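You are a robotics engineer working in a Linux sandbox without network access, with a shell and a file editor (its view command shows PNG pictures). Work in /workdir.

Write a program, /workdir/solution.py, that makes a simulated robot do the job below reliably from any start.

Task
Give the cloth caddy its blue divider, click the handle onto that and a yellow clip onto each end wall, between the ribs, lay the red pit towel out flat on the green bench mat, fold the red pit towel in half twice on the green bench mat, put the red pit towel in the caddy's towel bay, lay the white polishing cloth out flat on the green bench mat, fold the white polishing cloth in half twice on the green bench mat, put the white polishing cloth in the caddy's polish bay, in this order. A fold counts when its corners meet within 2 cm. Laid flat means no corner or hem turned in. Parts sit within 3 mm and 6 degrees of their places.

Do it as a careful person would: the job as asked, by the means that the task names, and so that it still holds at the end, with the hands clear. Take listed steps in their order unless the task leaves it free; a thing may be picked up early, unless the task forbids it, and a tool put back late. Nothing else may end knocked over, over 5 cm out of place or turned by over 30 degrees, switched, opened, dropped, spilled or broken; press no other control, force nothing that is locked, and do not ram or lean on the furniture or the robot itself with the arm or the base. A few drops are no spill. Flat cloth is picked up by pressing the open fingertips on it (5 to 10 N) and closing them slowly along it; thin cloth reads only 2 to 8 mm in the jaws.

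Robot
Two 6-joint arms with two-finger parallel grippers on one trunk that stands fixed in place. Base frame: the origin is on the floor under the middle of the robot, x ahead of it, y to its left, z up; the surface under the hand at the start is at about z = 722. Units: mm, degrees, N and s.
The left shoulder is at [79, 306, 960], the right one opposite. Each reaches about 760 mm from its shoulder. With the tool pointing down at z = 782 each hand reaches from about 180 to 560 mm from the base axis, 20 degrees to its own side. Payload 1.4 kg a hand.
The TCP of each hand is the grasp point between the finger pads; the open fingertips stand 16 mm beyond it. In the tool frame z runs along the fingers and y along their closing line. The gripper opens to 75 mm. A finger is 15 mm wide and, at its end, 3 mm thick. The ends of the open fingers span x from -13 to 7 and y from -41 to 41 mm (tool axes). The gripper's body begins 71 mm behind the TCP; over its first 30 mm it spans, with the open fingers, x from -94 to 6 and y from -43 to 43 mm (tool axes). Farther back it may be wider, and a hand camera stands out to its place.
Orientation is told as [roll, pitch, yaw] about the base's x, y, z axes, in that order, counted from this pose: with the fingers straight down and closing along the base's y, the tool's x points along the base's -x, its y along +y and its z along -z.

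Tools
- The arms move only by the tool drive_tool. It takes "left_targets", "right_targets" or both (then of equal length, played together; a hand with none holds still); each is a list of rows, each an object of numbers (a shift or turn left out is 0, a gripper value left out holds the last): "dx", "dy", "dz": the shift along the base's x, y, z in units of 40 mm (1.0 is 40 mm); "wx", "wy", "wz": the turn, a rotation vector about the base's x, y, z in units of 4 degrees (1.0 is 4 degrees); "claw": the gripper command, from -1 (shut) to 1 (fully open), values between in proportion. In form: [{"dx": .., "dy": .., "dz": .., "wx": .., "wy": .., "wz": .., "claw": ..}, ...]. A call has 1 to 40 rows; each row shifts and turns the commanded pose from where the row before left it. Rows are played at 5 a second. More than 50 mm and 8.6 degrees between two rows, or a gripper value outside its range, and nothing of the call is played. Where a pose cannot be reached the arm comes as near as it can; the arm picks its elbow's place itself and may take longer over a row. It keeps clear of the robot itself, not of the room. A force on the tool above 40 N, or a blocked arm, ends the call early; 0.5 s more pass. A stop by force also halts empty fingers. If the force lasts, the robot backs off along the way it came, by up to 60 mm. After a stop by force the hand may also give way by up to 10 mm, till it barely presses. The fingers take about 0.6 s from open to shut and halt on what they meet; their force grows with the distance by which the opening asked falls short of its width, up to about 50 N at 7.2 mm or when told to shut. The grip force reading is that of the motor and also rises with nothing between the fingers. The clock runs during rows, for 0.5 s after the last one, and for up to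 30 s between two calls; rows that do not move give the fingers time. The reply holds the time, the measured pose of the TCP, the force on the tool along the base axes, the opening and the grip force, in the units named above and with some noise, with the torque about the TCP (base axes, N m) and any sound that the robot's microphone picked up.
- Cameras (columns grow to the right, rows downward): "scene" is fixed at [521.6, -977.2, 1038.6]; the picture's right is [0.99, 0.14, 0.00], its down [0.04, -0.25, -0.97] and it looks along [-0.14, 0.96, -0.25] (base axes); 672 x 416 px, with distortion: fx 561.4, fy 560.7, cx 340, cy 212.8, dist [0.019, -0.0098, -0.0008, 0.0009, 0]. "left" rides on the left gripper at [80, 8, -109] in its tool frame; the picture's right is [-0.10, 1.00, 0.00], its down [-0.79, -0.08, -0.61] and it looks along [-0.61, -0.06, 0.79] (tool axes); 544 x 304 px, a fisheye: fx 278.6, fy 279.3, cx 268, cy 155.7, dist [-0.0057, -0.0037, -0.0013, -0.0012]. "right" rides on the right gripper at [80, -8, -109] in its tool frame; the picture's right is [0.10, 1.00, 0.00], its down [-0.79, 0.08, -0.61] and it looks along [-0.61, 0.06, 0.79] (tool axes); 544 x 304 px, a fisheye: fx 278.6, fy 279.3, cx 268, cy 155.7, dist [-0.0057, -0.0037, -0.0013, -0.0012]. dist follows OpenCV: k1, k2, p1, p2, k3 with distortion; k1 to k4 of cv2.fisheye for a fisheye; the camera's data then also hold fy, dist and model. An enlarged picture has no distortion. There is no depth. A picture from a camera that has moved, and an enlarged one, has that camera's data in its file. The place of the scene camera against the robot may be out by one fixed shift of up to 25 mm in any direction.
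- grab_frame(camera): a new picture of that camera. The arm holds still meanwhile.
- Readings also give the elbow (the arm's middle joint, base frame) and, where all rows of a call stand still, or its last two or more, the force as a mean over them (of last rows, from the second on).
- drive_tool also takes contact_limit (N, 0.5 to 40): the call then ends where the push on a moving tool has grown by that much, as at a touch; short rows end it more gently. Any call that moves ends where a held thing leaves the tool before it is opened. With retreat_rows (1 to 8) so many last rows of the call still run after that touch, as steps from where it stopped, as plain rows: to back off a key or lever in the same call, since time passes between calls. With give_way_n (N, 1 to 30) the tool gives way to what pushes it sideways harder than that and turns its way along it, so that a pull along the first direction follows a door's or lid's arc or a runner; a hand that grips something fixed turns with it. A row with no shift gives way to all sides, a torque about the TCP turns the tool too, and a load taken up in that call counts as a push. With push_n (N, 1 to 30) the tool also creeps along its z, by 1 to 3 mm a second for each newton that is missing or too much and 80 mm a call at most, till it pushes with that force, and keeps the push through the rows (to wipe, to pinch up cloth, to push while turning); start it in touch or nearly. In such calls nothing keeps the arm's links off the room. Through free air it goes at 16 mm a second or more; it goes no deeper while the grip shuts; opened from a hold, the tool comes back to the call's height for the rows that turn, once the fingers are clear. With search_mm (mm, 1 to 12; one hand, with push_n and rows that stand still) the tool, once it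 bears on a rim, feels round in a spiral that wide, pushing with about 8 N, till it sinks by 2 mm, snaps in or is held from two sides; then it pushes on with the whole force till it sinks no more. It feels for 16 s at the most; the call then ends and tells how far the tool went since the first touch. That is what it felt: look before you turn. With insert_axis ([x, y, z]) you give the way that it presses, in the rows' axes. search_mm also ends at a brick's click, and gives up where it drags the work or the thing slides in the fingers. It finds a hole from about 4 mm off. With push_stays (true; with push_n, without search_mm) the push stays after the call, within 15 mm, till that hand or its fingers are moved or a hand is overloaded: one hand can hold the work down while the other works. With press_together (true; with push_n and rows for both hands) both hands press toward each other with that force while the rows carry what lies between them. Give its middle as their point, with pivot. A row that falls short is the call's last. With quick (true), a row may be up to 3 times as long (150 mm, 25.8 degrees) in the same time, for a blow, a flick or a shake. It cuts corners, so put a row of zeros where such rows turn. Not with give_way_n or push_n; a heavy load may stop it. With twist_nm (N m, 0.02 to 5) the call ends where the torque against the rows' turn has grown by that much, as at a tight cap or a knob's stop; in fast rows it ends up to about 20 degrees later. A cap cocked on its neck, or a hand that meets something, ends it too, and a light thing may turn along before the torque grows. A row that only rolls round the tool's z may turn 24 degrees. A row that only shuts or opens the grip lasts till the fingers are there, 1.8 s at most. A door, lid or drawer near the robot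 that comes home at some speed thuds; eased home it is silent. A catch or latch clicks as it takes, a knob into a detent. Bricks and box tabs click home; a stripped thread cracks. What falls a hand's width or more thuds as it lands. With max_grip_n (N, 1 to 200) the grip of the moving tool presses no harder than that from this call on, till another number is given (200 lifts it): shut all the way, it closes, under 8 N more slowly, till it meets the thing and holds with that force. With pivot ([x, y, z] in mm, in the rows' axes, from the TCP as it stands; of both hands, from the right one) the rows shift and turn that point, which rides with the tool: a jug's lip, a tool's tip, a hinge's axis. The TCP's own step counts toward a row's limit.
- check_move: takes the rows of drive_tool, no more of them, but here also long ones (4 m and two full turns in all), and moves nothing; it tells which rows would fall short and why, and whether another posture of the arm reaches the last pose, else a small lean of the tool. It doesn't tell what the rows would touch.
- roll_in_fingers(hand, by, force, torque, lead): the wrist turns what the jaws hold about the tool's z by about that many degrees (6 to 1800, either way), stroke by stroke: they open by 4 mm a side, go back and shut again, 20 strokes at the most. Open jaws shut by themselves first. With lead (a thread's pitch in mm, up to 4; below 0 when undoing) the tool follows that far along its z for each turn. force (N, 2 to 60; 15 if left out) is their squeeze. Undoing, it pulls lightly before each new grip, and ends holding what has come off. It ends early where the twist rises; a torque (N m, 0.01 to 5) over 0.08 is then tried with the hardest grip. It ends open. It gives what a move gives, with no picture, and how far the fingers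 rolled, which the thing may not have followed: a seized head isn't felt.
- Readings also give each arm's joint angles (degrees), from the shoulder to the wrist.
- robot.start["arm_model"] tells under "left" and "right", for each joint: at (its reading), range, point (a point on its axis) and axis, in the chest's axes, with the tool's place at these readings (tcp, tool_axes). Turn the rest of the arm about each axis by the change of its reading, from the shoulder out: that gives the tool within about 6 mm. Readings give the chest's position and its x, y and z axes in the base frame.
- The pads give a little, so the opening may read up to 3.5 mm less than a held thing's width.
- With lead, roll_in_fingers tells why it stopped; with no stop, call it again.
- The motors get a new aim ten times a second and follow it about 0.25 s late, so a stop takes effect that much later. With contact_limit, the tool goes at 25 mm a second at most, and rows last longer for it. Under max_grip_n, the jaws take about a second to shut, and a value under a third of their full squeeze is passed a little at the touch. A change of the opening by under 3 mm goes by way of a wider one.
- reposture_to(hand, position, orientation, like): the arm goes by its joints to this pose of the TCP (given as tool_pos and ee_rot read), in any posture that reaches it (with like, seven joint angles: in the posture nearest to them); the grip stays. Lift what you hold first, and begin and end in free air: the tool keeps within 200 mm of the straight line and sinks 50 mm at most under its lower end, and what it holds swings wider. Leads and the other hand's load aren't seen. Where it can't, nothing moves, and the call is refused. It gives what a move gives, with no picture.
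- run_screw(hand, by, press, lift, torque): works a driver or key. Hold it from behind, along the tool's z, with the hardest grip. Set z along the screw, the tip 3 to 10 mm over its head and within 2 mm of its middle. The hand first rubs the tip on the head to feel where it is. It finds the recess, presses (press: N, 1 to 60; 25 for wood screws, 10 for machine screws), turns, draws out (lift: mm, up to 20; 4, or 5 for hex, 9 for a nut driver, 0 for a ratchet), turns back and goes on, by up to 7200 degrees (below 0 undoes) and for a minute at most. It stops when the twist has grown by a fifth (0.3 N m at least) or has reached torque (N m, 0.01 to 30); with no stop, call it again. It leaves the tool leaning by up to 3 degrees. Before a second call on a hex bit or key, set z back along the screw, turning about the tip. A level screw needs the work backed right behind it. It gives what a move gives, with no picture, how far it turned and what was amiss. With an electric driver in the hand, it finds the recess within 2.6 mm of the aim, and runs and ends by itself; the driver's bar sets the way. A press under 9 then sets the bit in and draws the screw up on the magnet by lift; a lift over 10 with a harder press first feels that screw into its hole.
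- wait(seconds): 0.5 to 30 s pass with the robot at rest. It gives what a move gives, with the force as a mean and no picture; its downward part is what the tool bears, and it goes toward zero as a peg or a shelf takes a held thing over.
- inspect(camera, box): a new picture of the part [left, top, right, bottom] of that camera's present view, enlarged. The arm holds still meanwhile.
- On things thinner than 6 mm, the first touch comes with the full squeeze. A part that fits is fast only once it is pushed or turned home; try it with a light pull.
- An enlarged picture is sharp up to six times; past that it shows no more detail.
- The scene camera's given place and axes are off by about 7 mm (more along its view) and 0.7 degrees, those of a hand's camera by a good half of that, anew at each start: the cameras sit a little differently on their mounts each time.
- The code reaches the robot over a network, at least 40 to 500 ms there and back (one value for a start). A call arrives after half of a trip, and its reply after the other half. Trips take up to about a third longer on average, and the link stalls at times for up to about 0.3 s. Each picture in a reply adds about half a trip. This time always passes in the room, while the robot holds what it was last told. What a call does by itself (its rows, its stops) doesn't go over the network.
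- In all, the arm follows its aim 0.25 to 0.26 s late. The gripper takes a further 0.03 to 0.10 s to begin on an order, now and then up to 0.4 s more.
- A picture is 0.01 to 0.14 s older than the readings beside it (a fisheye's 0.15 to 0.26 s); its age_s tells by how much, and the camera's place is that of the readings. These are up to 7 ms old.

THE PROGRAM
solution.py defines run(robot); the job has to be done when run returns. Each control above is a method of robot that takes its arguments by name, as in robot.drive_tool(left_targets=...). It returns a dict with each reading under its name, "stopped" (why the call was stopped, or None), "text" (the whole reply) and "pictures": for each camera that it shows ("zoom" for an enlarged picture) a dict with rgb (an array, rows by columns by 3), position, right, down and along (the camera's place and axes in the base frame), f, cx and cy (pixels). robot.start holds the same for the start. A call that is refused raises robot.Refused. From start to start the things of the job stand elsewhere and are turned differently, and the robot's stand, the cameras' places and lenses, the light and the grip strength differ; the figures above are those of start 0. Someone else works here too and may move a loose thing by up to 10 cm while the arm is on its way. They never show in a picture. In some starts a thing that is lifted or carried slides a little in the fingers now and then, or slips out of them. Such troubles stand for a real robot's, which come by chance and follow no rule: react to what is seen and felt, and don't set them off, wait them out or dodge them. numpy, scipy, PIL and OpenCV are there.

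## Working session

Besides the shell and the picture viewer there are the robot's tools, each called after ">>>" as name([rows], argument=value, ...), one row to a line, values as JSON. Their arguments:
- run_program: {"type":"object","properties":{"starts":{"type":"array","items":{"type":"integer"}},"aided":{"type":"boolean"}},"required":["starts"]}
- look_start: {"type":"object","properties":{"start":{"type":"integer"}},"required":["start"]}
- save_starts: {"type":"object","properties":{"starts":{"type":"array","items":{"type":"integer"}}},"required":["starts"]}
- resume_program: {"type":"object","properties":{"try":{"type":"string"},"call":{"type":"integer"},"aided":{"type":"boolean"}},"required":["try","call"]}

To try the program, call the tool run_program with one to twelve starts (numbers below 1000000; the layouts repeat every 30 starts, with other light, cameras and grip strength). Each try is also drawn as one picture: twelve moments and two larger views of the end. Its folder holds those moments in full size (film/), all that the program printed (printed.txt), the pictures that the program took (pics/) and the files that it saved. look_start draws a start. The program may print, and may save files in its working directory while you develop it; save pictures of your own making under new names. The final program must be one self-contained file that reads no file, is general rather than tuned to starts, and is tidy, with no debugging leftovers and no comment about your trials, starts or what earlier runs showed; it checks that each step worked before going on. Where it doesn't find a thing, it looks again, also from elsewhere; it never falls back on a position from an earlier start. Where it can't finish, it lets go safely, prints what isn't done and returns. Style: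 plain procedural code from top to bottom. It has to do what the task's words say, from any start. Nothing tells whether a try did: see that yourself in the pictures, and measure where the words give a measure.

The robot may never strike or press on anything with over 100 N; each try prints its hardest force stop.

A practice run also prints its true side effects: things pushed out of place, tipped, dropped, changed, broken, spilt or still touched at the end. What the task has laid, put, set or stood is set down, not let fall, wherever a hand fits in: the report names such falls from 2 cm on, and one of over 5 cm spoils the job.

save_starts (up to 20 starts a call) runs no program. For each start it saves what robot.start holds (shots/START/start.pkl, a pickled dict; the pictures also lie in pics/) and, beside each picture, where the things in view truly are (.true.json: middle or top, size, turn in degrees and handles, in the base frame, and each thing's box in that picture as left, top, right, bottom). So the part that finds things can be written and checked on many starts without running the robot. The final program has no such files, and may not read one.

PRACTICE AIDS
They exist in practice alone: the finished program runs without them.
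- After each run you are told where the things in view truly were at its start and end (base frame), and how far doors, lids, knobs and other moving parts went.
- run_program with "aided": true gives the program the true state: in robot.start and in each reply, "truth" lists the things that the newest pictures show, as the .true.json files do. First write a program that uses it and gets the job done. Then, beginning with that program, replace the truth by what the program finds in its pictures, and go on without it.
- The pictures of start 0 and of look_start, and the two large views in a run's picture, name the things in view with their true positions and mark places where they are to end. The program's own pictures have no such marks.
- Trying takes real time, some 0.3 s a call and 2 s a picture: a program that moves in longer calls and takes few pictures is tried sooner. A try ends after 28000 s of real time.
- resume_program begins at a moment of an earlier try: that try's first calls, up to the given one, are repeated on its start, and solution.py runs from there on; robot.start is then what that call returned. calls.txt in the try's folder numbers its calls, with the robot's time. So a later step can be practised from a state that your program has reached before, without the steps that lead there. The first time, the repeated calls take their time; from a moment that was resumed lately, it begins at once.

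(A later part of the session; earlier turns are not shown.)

```bash
cd /workdir; cat src/c_parts.py
```

```text
# ---------------------------------------------------------------- finding the parts

SIZE = {'divider': np.array([171.0, 4.0, 62.0]), 'handle': np.array([82.0, 20.0, 20.0]), 'clip': np.array([36.0, 11.0, 18.0])}
COLOUR = {'divider': 'blue', 'handle': 'black', 'clip': 'yellow'}
PLATE, TAB = np.array([171.0, 4.0, 40.0]), np.array([70.0, 4.0, 22.0])
HOLDER = np.array([134.0, 44.0, 16.0])  # the block that the loose divider stands in
BAY = {'polish': -89.0, 'towel': 89.0}


def part_edges(name):
    """A part's edges, drawn in a little for their rounding."""
    if name == 'handle':
        return box_edges(SIZE[name] - 0.55, np.zeros(3), 2.5, 2)
    if name == 'clip':
        edges = box_edges(SIZE[name] - 0.55, np.zeros(3), 0.8, 1)
        return edges[(np.abs(edges[:, 0, 1]) > 3.2) | (edges[:, 0, 2] > 0)]
    plate, tab = box_edges(PLATE - 0.55, -11 * UP, 2, 3), box_edges(TAB - 0.55, 20 * UP, 2, 2)
    free = np.abs(plate[:, 0, 0]) > np.where(plate[:, 0, 2] > 0, 40, 66)
    return np.vstack([plate[free], tab[tab[:, 0, 2] > 12]])


def fit_outline(views, images, edges, pose, basis, span, pivot):
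    """Moves a pose along the columns of a basis until the edges lie on an outline. Gives it and the share of them that fit."""
    state, fitted, share = np.zeros(7), pose, 0.0  # the seventh: by how much the whole outline looks wider
    for width, scale in narrowing(span):
        matches, outline_count = [], 0
        for view, image in zip(views, images):
            placed = placed_edges(fitted, edges)
            facing = ((view['camera'][0] - placed[:, :1]) * placed[:, 1:]).sum(2) > 0
            outline = (facing[:, 0] != facing[:, 1]) & np.isfinite(sample(image, project(view, placed[:, :1]))[:, 0])
            found, pixels, normals = find_edges(view, image, placed, width)
            found &= outline
            matches.append((view, edges[found, 0], exact_edges(view, pixels, normals)[found], normals[found]))
            outline_count += outline.sum()
        for _ in range(3):
            normal, pull, fitting = np.eye(7), state.copy(), 0
            for view, points, pixels, normals in matches:
                residual, gradient = misfit(view, place(fitted, points), pixels, normals)
                jacobian = np.c_[by_motion(place(fitted, points), gradient, pivot) @ basis, 0.15 * length(gradient)]
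                residual += jacobian[:, 6] * state[6]
                weighted = jacobian.T * weights(residual, 2 * scale) * 4
                normal, pull = normal + weighted @ jacobian, pull + weighted @ residual
                fitting += (np.abs(residual) < 2).sum()
            state -= np.linalg.solve(normal, pull)
            motion = basis @ state[:6]
            fitted = shifted(pivoted(pose, pivot, motion[3:]), motion[:3])
            share = fitting / max(outline_count, 20)
    return fitted, share


def fit_part(views, name, guesses, spread, span, axes=np.eye(3), pivot=None, colour=None):
    """Fits a part's pose from each guess. Spread: how far it may shift along and turn about the given axes.

    Gives the best pose, with a preference for the first guess, and the share of the outline in view that fits."""
    edges, images = part_edges(name), [tint(view, colour or COLOUR[name]) for view in views]
    fits = [fit_outline(views, images, edges, pose, np.kron(np.eye(2), axes) * spread, span, pose[0] if pivot is None else pivot)
            for pose in guesses]
    best = max(fits, key=lambda fit: fit[1] + 0.04 * (fit is fits[0]))
    note_part(views, name, *best)
    return best


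def lengthwise(name, pose, count):
    """Guesses at a part's pose along its length, where its outline also fits well in wrong places."""
    return [shifted(pose, step * min(6, SIZE[name][0] / 12) * pose[1][:, 0]) for step in sorted(range(-count, count + 1), key=abs)]


def part_evidence(view, name, grid):
    """How much each point of a grid looks like a part, from -1 to 1."""
    pixels = project(view, grid)
    if name != 'handle':
        return np.sign(sample(tint(view, COLOUR[name]), pixels))
    light = sample(np.where(view['hidden'], np.nan, view['rgb'].mean(2)), pixels)
    around = cv2.morphologyEx(np.nan_to_num(light), cv2.MORPH_CLOSE, np.ones((35, 35)))
    evidence = np.clip((0.65 - light / (np.minimum(around, np.percentile(np.nan_to_num(light), 80)) + 1)) * 6, -1, 1)
    floor = local(frame('caddy'), sight_crossing(view, grid, FLOOR))
    on_label = (np.abs(np.abs(floor[..., 0] - 20) - 89) < LABEL[0] / 2 + 1) & (np.abs(floor[..., 1]) < LABEL[1] / 2 + 1)
    on_wall = over_caddy(view, grid, RIM, 0) != over_caddy(view, grid, FLOOR, -8)
    evidence[on_label | on_wall] = np.minimum(evidence[on_label | on_wall], 0.3)
    evidence[(sample(tint(view, 'grey'), pixels) < -0.1) | (sample(tint(view, 'not green'), pixels) < -0.1)] = -1
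    return evidence


def spot_part(views, name, centre, radius, known):
    """Looks for an upright part around a point on the surface that it stands on. Gives its pose, or None."""
    size = SIZE[name]
    grid = ground(centre + size[2] / 2 * UP, radius, 1.5 if radius < 120 else 3)
    layers = []
    for view in views:
        layers.append(np.nan_to_num(part_evidence(view, name, grid)))
        for other, other_size in known:
            layers[-1][sample(np.float32(cover(view, place(other, box_corners(other_size + 1)))), project(view, grid)) > 0.5] = -0.3
    pose, score = find_rectangle((np.mean(layers, 0) + np.max(layers, 0)) / 2, grid, size + [0, 16 * (name == 'divider'), 0], 8)
    note('spot', name, score)
    if score < 0.38:
        return None
    guesses = [shifted(guess, offset * pose[1][:, 1]) for offset in (0, -5, 5) for guess in lengthwise(name, pose, 5 - abs(offset) // 2)]
    pose, share = fit_part(views, name, guesses, [8, 8, 0.5, 0.05, 0.05, 8], 20 if name == 'divider' else 7)
    return pose if share > (0.55 if name == 'clip' else 0.42) else None


def look_for_parts(hand, name, centre, radius, spins):
    """The boxes of the parts around a point that are still loose while a named one is."""
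    views, boxes = [], []
    for spin in spins:
        travel(hand, sight_pose(hand, centre, 180 + 0.7 * radius, spin, 30 * (name == 'divider'), 0.15 + 0.1 * (radius < 100) + 0.003 * abs(spin)), 75)
        views.append(look(hand))
        caddy_in_place(views[-1])
    views = [blanked(view, fitted_parts()) for view in views]
    for kind in ('divider',) if name == 'divider' else ('clip', 'clip', 'handle')[:2 + (name == 'handle')]:
        pose = spot_part(views, kind, centre, radius, boxes + fitted_parts())
        boxes += [(pose, SIZE[kind])] if pose else []
    return boxes


def find_parts(hand, name):
    """Finds the loose parts of one kind. Gives their poses, and the boxes of all loose parts seen near them."""
    polish, towel = (place(frame('caddy'), [BAY[bay], 0, FLOOR]) for bay in ('polish', 'towel'))
    mat = at_height(frame('mat')[0], MAT_TOP)
    places = [(at_height(pose[0], MAT_TOP), 60, (0, 40)) for pose, size in S['aside'] if size is SIZE[name]]
    places += [(polish, 90, (0, 60)), (polish, 90, (-60, 30)), (mat + [0, 90, 0], 170, (0,)), (towel, 90, (0, 40)), (polish, 200, (0, 60))]
    if name == 'divider':
        places = [(at_height(mat, FLOOR) + [x, y, 0], 200, (0,)) for x, y in ((160, 50), (160, -100), (0, 0), (160, 220))]
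    for centre, radius, spins in places:
        boxes = look_for_parts(hand, name, centre, radius, spins)
        if any(size is SIZE[name] for _, size in boxes):
            return [pose for pose, size in boxes if size is SIZE[name]], boxes
    raise RuntimeError(f'no loose {name} was found standing upright')


# ---------------------------------------------------------------- choosing a grip

def grips(name):
    """The ways to hold a part: a cost, the tool's pose in the part's frame, and the width between the jaws."""
    if name == 'divider':
        options = [(abs(tilt - 36) / 10, [0, 0, 22], 90, tilt, [1, 0, 8], TAB[0]) for tilt in range(24, 52, 3)]
    else:
        options = [(abs(tilt) / 10 + abs(shift) / 5, [shift, 0, 4], 0, tilt, [1, 0, 8], SIZE[name][1])
                   for tilt in range(-16, 33, 8) for shift in np.arange(-2, 3) * SIZE[name][0] / 8]
    if name == 'clip':
        options += [(2 + abs(tilt) / 10 + depth / 8, [0, 0, 9], 90, tilt, [2.5, 0, TIP[2] - depth], SIZE[name][0])
                    for tilt in [*range(-24, 32, 8), *range(32, 56, 2)] for depth in ((6, 11, 16) if tilt > 40 else (6,))]
    for cost, point, heading, tilt, pad, width in options:
        rotation = aim(UP, heading, tilt)[1]
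        yield cost, (point - rotation @ pad, rotation), width


def hand_points(hand, gap):
    body = np.array([[x, y, -71] for x in np.linspace(-94, 6, 11) for y in np.linspace(-43, 43, 9)])
    camera = place(S['mount'][hand], box_corners([24] * 3, [0, 0, -15]))
    stalk = camera.mean(0) + [[-x, 0, 4] for x in range(0, 90, 6)]
    return np.vstack([finger_points(gap, -1), finger_points(gap, 1), body, camera, (camera[::2] + camera[1::2]) / 2, stalk])


def caddy_walls():
    boxes = [(centre, size) for side in (-1, 1) for centre, size in
             (([0, 90 * side], [368, 8]), ([180 * side, 0], [8, 188]), ([0, 80 * side], [12, 12]))]
    return [(compose(frame('caddy'), (np.r_[centre, TABLE], np.eye(3))), np.r_[size, 2 * (RIM - TABLE)]) for centre, size in boxes]


def in_caddy(point):
    return (np.abs(local(frame('caddy'), point)[:2]) < CADDY[:2] / 2).all()


def clearance(points, boxes):
    room = points[:, 2].min() - TABLE + 2
    for pose, size in boxes:
        beyond = np.abs(local(pose, points)) - size / 2
        room = min(room, (length(np.maximum(beyond, 0)) + np.minimum(beyond.max(1), 0)).min())
    return room


def awkwardness(hand, pose, points, boxes):
    """A cost that grows as a pose nears the limits of the arm or brings the hand close to something."""
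    spare = min(reserve(hand, pose), reserve(hand, raised(pose, 35)) + 5)
    if spare < -5:
        return np.inf
    room = clearance(place(pose, points), boxes)
    if room >= 0 and pose[0][0] < 380:
        room = min(room, *(trunk_room(balls_at(hand, raised(pose, height))) for height in (0, 45)))
    return np.inf if room < 0 else max(0, 16 - spare) ** 2 / 50 + max(0, 9 - room) ** 2 / 5


def either_way(pose):
    return [pose, (pose[0], pose[1] @ yaw(180))]


def choose_carry(hand, name, source, target, loose, seat):
    """The best way for a hand to take a part from one pose to another."""
    best, shapes = {'cost': np.inf}, {}
    around = caddy_walls() + fitted_parts() + [box for box in loose if box[0] is not source]
    for cost, grip, width in grips(name):
        gap = min(75, width + 15)
        if gap not in shapes:
            shapes[gap] = hand_points(hand, gap)
        body = shapes[gap] if grip[1][2, 2] < -0.8 or name == 'divider' else np.vstack([shapes[gap], np.linspace(TIP, S['mount'][hand][0], 20)[2:]])
        carry = {'hand': hand, 'name': name, 'size': SIZE[name], 'grip': grip, 'width': width, 'gap': gap, 'cost': cost}
        for key, pose, boxes in (('target', target, fitted_parts() if seat else around), ('source', source, around)):
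            if carry['cost'] < best['cost']:
                costs = [awkwardness(hand, compose(way, grip), body, boxes) for way in either_way(pose)]
                carry.update({key: either_way(pose)[np.argmin(costs)], 'cost': carry['cost'] + min(costs)})
        if carry['cost'] < best['cost']:
            best = carry
    return best


def choose_carries(hand, name, sources, seat, loose, direct=True):
    """The carries that bring one of the parts to its seat: one, or two with a change of grip on the mat."""
    options = [(0 if direct else np.inf, [choose_carry(hand, name, source, seat, loose, True)]) for source in sources]
    loose = loose + [box for box in S['aside'] if all(length(box[0][0] - source[0]) > 30 for source in sources)]
    if name != 'divider' and min(extra + carries[0]['cost'] for extra, carries in options) > 12:
        spots = [(at_height(frame('mat')[0], MAT_TOP + SIZE[name][2] / 2) + [x, y, 0], yaw(angle))
                 for x in (-90, -20, 50, 110) for y in (120, 60, 0) for angle in range(0, 180, 20)]
        onward = [choose_carry(hand, name, spot, seat, loose, True) for spot in spots if all(length(spot[0] - box[0][0]) > 65 for box in loose)]
        options += [(2 + 3 * (helper != hand), [choose_carry(helper, name, source, last['source'], loose, False), last])
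                    for last in sorted(onward, key=lambda carry: carry['cost'])[:24] if last['cost'] < np.inf
                    for helper in SIDE for source in sources]
    costs = [extra + sum(carry['cost'] for carry in carries) for extra, carries in options]
    if min(costs) == np.inf:
        raise RuntimeError(f'the {name} stands where it cannot be gripped')
    note_carries(options[np.argmin(costs)][1])
    return options[np.argmin(costs)][1]


# ---------------------------------------------------------------- fitting the parts

ENTRY = {'divider': 40.0, 'handle': 10.0, 'clip': 14.0}  # how far above its seat a part first meets the caddy or the divider
FORCES = {'divider': (3, 6), 'handle': (8, 14), 'clip': (8,)}
SEARCH = [(0, 0), (-2.2, 0), (0, 2), (2.2, 0), (0, -2), (-2, -1.5)]


def seat_of(name, end=0):
    height = {'divider': FLOOR + 31, 'handle': FLOOR + 62, 'clip': RIM - 5}[name]
    return compose(frame('caddy'), (np.array([177.5 * end, 0, height]), yaw(90)))


def as_felt(view, pose):
    """Corrects a pose found in a view by what the arm's model is off by there."""
    return compose(true_pose(view['hand'], view['read'], errors_of(view['hand'])), compose(invert(view['tool']), pose))


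def holds(carry):
    return -4.5 < opening(carry['hand']) - carry['width'] < 1.5


def let_go(hand, gap):
    """Opens the hand where it stands and draws it back."""
    relax(hand)
    plan(hand, claw=opening(hand), rows=1)
    plan(hand, claw=gap, rows=2)
    pause(hand, 2)
    back = raised((place(goal(hand), [0, 0, -10]), goal(hand)[1]), 5)
    plan(hand, back, step=8)
    plan(hand, raised(back, 30), step=15)
    if not play():
        plan(hand, raised(back, 30), gap, step=12)
        play()
    S['held'].pop(hand, None)
    loosen('caddy', 2)


def sight_source(carry, view):
    """Where the part to be picked stands in a close view, or None if it is not about where it was."""
    name, views = carry['name'], [blanked(view, fitted_parts())]
    level = length(unit(carry['source'][0] - view['camera'][0]) * FLAT)
    pose, share = fit_part(views, name, lengthwise(name, carry['source'], 0), [2, 2, 0.3 + 4 * level ** 4, 0.1, 0.1, 3], 12)
    if share > (0.25 if name == 'handle' else 0.5):
        return pose
    guesses = [shifted(carry['source'], offset) for offset in sorted(ground(np.zeros(3), 12, 6).reshape(-1, 3), key=length)]
    pose, share = fit_part(views, name, guesses, [4, 4, 0.5 + 4 * level ** 4, 0.1, 0.1, 10], 12)
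    return pose if share > 0.42 else None


def pick(carry):
    """Grips a part and lifts it. Tells whether the hand has it."""
    hand, name = carry['hand'], carry['name']
    depth = SIZE[name][2] / 2 - place(carry['grip'], [7, 0, TIP[2]])[2]
    change_to(hand)
    travel(hand, raised(compose(carry['source'], carry['grip']), depth + 28), carry['gap'])
    for glance in range(4):
        view = look(hand)
        locate(view)
        source = sight_source(carry, view)
        if not source:
            if not glance:
                return False
            break
        carry['source'], pose = source, as_felt(view, compose(source, carry['grip']))
        if not glance:
            hover(hand, raised(pose, depth), 13)
        if line_up(hand, raised(pose, depth), tolerance=1.0 if name == 'divider' else 1.7) and glance:
            break
    note_truth('before grip', name, compose(invert(frame('caddy')), carry['source']), tips(hand) - place(pose, TIP))
    dip(hand, max(2, tips(hand)[2] - place(pose, TIP)[2] - depth + 2), 2)
    plan(hand, pose, step=5)
    for _ in range(2):
        if not play() or tool(hand)[0][2] - pose[0][2] < 2.2:
            break
        dip(hand, min(7, tool(hand)[0][2] - pose[0][2]), 2)
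    arrived = play() and tool(hand)[0][2] - pose[0][2] < min(4.5, depth - 2)
    note('at grip', tips(hand) - place(pose, TIP), S['reply'][hand + '_wrist_force'])
    if arrived:
        plan(hand, claw=carry['width'] - 3, rows=4)
        plan(hand, claw=0, rows=1)
        pause(hand, 1)
        play()
    note('closed', opening(hand))
    if not arrived or not holds(carry):
        let_go(hand, carry['gap'])
        return False
    S['held'][hand] = carry
    S['aside'] = [box for box in S['aside'] if length(box[0][0] - carry['source'][0]) > 30]
    carry['grip'] = carry['picked'] = place(carry['grip'], local(pose, tool(hand)[0]) * [1, 0, 1]), carry['grip'][1]
    plan(hand, raised(pose, 20), step=6)
    plan(hand, raised(pose, 90 if name == 'divider' else 55), step=20)
    play()
    return still_holds(carry)


def still_holds(carry):
    if not holds(carry):
        S['held'].pop(carry['hand'], None)
    return holds(carry)


def lower(hand, pose, force):
    """Goes down to a pose in short stages for as long as the hand follows."""
    left = tool(hand)[0][2] - pose[0][2]
    for _ in range(8):
        before = left
        plan(hand, raised(pose, max(-1, left - 10)), rows=4, push=-force * UP)
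        play()
        left = tool(hand)[0][2] - pose[0][2]
        note('lower', force, tool(hand)[0] - pose[0], S['reply'][hand + '_wrist_force'])
        if left < 1.5 or before - left < 3:
            return


def measure_hold(carry, view):
    """Finds how the part sits in the fingers: as it was picked up, or else slid from where it last showed."""
    name = carry['name']
    for grip, spread, count in ((carry['picked'], [1.5, 0.7, 0.8, 1, 2, 1], 1), (carry['grip'], [4, 1, 4, 1.5, 10, 1.5], 3)):
        pose, share = fit_part([view], name, lengthwise(name, compose(view['tool'], invert(grip)), count), spread, 32,
                               view['tool'][1], place(view['tool'], [0, 0, 8]), 'not mat' if name == 'handle' else None)
        if share > 0.42:
            carry['grip'] = compose(invert(pose), view['tool'])
            return


def set_down(carry):
    hand = carry['hand']
    travel(hand, raised(compose(carry['target'], carry['grip']), 20))
    measure_hold(carry, look(hand, FINGERS))
    plan(hand, raised(compose(carry['target'], carry['grip']), -1), step=4)
    play()
    let_go(hand, carry['gap'])
    if not in_caddy(carry['target'][0]):
        S['aside'].append((carry['target'], carry['size']))


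def astray(carry, pose):
    """Where the middle of the held part's underside is, from where it belongs, in the caddy's axes."""
    point = local(carry['grip'], -carry['size'][2] / 2 * UP)
    return (place(tool(carry['hand']), point) - place(pose, point)) @ frame('caddy')[1]


def engaged(carry, pose, depth=4):
    """Whether the held part has entered its seat, rather than resting on it or passing beside it."""
    off = astray(carry, pose)
    return off[2] < ENTRY[carry['name']] - depth and abs(off[0]) < 4


def caught(carry, pose):
    """Whether the held part is deep enough in its seat to be let go. In doubt, tries whether it can be drawn off sideways."""
    off = astray(carry, pose)
    if not engaged(carry, pose) or off[2] > 12:
        return False
    if abs(off[0]) > 2:
        relax(carry['hand'])
        plan(carry['hand'], rows=3, push=2 * np.sign(off[0]) * frame('caddy')[1][:, 0])
        play()
        note('tug', off, astray(carry, pose))
    return abs(astray(carry, pose)[0] - off[0]) < 3


def touch_down(carry, pose):
    """Lowers the held part until it meets the mouth of its seat."""
    for _ in range(3):
        height = astray(carry, pose)[2] - ENTRY[carry['name']]
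        if height > 2.5:
            dip(carry['hand'], min(height + 1, 16), 3)
            play()


def feel_in(carry, pose, places, force, level):
    """Presses the held part on the mouth of its seat in one place after another, until it snaps in or sinks below a level."""
    hand, snaps = carry['hand'], S['snaps']
    relax(hand)
    start, shift = goal(hand), np.zeros(3)
    for target in places:
        for _ in range(4):
            shift[:2] += np.clip(1.1 * (target - astray(carry, pose)[:2]), -2.5, 2.5)
            resting = at_height(start[0] + frame('caddy')[1] @ shift, tool(hand)[0][2]), start[1]
            plan(hand, raised(resting, 0.5), rows=2, push=np.zeros(3))
            pause(hand, 1)
            plan(hand, raised(resting, -3), rows=1)
            plan(hand, rows=2, push=-force * UP)
            moved = play()
            off = astray(carry, pose)
            note_truth('peck', carry['name'], carry['seat'], np.r_[off, shift[:2]])
            if not moved or S['snaps'] > snaps or off[2] < level or length(off[:2]) > 9:
                return
            if length(target - off[:2]) < 1:
                break


def line_up_over(carry, seat):
    """Lines the held part up over a seat by sight. Gives the tool's pose for the seat, or None if the caddy had moved away."""
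    hand, entry = carry['hand'], ENTRY[carry['name']]
    for glance in range(2):
        view = look(hand, WIDE)
        if not caddy_in_place(view):
            return None
        sight = unit(place(frame('caddy'), seat[0]) - view['camera'][0]) * FLAT
        nearer = -2 * length(sight) ** 5 * sight  # along a flat line of sight the seat seems farther than it is
        pose = as_felt(view, compose(shifted(compose(frame('caddy'), seat), nearer), carry['grip']))
        if not glance:
            hover(hand, raised(pose, entry), 12)
        line_up(hand, raised(pose, entry), local(carry['grip'], -carry['size'][2] / 2 * UP), 1.1 if glance else 2)
    return pose


def insert(carry):
    """Puts the held part into its seat and lets go of it. Tells whether it got that far."""
    hand, name, entry = carry['hand'], carry['name'], ENTRY[carry['name']]
    seat, snaps = compose(invert(frame('caddy')), carry['target']), S['snaps']
    note('seat', carry.setdefault('seat', seat)[0])
    for attempt in range(7):
        if name == 'handle' and attempt % 2 == 0:  # it is too glossy to be measured against the caddy
            travel(hand, sight_pose(hand, place(frame('mat'), [-50, 60, MAT_TOP]), 200, slant=0.5))
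            measure_hold(carry, look(hand, FINGERS))
        travel(hand, raised(compose(compose(frame('caddy'), seat), carry['grip']), entry + 22), height=CLEAR + 25 * (name == 'divider'))
        if name != 'handle':
            measure_hold(carry, look(hand, AHEAD if name == 'divider' else FINGERS))
        pose = line_up_over(carry, seat)
        if not still_holds(carry):
            return False
        if not pose:
            continue
        note_truth('above', name, seat, astray(carry, pose))
        touch_down(carry, pose)
        note_truth('dipped', name, seat, astray(carry, pose))
        feel_in(carry, pose, SEARCH, 3.5 if name == 'divider' else 5, entry - 4)
        for force in FORCES[name]:
            if engaged(carry, pose, 2.5) and S['snaps'] == snaps and (name != 'divider' or astray(carry, pose)[2] > 3):
                lower(hand, shifted(pose, frame('caddy')[1] @ astray(carry, pose) * FLAT / 2), force)
                note_truth('pushed', name, seat, astray(carry, pose))
        if name == 'handle' and S['snaps'] == snaps and engaged(carry, pose, 2.5):
            feel_in(carry, pose, [(astray(carry, pose)[0], y) for y in (-3, 3, -5, 5, 0)], 10, -6)
        if name == 'clip' and S['snaps'] == snaps and engaged(carry, pose, 2.5) and astray(carry, pose)[2] > 5:  # an end rests on a rib
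            feel_in(carry, pose, [(astray(carry, pose)[0], y) for y in (0, 2.5, -2.5)], 8, astray(carry, pose)[2] - 3.5)
        if S['snaps'] > snaps or caught(carry, pose):
            let_go(hand, carry['gap'])
            note_truth('released', name, seat, 0)
            return True
        relax(hand)
        plan(hand, raised(tool(hand), entry + 20 - astray(carry, pose)[2]), step=8)
        play()
        loosen('caddy', 2)
    if name == 'divider':
        raise RuntimeError('the divider does not go into its place')
    set_down(dict(carry, target=carry['source']))
    return False


def press_home(hand, name, part, force):
    """Presses on a part's top with the shut fingers."""
    top = part[0] + SIZE[name][2] / 2 * UP
    poses = [aim(top, heading, tilt) for tilt in range(0, 58, 3) for heading in outward(hand, top) + np.array([0, -15, 15, 30])]
    shape = hand_points(hand, 0)
    pose = min(poses, key=lambda pose: awkwardness(hand, pose, shape, fitted_parts() if name == 'clip' else []) + 10 * pose[1][2, 2])
    touch = np.array([np.interp(-pose[1][2, 0], [0, 0.2], [1, 6]), 0, TIP[2]])
    pose = top - pose[1] @ touch, pose[1]
    travel(hand, raised(pose, 24), 0)
    hover(hand, pose, 13)
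    line_up(hand, pose, touch, 1.2)
    for _ in range(2):
        if play() and tool(hand)[0][2] - pose[0][2] > 4.5:
            dip(hand, tool(hand)[0][2] - pose[0][2], 3)
    if name == 'handle' and abs(part[1][2, 0]) > 0.09:  # its high end rests on the divider's tab, and is drawn off that
        plan(hand, rows=2, push=-4 * UP)
        plan(hand, shifted(goal(hand), 12 * np.sign(part[1][2, 0]) * part[1][:, 0]), rows=4)
    aside = local(frame('caddy'), part[0])[1]
    if name == 'clip' and abs(aside) > 1.8:  # it sits against a rib, and is drawn toward the middle
        plan(hand, rows=2, push=-7 * UP)
        plan(hand, shifted(goal(hand), -16 * np.sign(aside) * frame('caddy')[1][:, 1]), rows=5)
    plan(hand, rows=4, push=-force * UP)
    play()
    note('press', tool(hand)[0] - pose[0], S['reply'][hand + '_wrist_force'])
    plan(hand, rows=2, push=np.zeros(3))
    plan(hand, raised(pose, 40), step=15)
    play()
    loosen('caddy', 2)


def inspect_seat(name, end):
    """Looks at a part's seat from two sides. Gives the part's pose there, or None if it doesn't show."""
    views = []
    change_to('left')
    for spin, tilt in ((-60, 6), (20, 10 if end < 0 else 36)):
        travel('left', sight_pose('left', seat_of(name, end)[0], 200, spin, tilt), 75)
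        views.append(look('left'))
        caddy_in_place(views[-1])
    seat = seat_of(name, end)
    pose, share = fit_part(views, name, [raised(seat, lift) for lift in (0, 4, 8, 12)], [1.5, 0.6, 3, 2, 2, 1], 7, seat[1])
    return pose if share > 0.35 else None


def made_fast(carry, end, snaps):
    """Makes sure that an inserted part is home: by its snap, or else by sight and by pressing on it."""
    name = carry['name']
    if name != 'divider' and S['snaps'] == snaps:
        press_home('left', name, seat_of(name, end), 10)
        note_truth('pressed', name, compose(invert(frame('caddy')), seat_of(name, end)), 0)
    for force in (10, 16, 22, 0):
        if S['snaps'] > snaps:
            return True
        pose = inspect_seat(name, end)
        if not pose:
            return False
        home = length(pose[0] - seat_of(name, end)[0]) < 2.5 and pose[1][2, 2] > np.cos(np.radians(3 if name == 'divider' else 5))
        if home and (name == 'divider' or not force):
            return True
        if force:
            press_home('left', name, pose, force)
            note_truth('pressed', name, compose(invert(frame('caddy')), seat_of(name, end)), 0)
    return length(pose[0] - seat_of(name, end)[0]) < 4 and pose[1][2, 2] > np.cos(np.radians(8))


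def clear_way():
    """Moves the loose parts that the divider would land on to the mat."""
    for _ in range(6):
        change_to('left')
        loose = look_for_parts('left', 'handle', place(frame('caddy'), [BAY['polish'], 0, FLOOR]), 90, (0, 60))
        spans = [local(frame('caddy'), place(pose, box_corners(size)))[:, 0] for pose, size in loose]
        blocking = [box for box, span in zip(loose, spans) if span.min() < 11 and span.max() > -11]
        if not blocking:
            return
        name = 'clip' if blocking[0][1] is SIZE['clip'] else 'handle'
        carry = choose_carries('left', name, [blocking[0][0]], seat_of(name, name == 'clip'), loose, False)[0]
        if pick(carry):
            set_down(carry)
    raise RuntimeError("a loose part stays in the divider's way")


def mount(hand, name, end=0):
    """Finds a loose part and fits it to the caddy."""
    for _ in range(5):
        change_to(hand)
        sources, loose = find_parts(hand, name)
        if name == 'divider':
            S.setdefault('holder', ((at_height(sources[0][0], TABLE + HOLDER[2] / 2), sources[0][1]), HOLDER))
        carries = choose_carries(hand, name, sources, seat_of(name, end), loose)
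        if len(carries) == 2:
            if not pick(carries[0]):
                continue
            set_down(carries[0])
        snaps = S['snaps']
        if pick(carries[-1]) and insert(carries[-1]) and made_fast(carries[-1], end, snaps):
            seat = compose(invert(frame('caddy')), seat_of(name, end))
            S['fitted'] += [(raised(seat, -11), PLATE), (raised(seat, 20), TAB)] if name == 'divider' else [(seat, SIZE[name])]
            return
    raise RuntimeError(f'the {name} could not be picked up and fitted')
```

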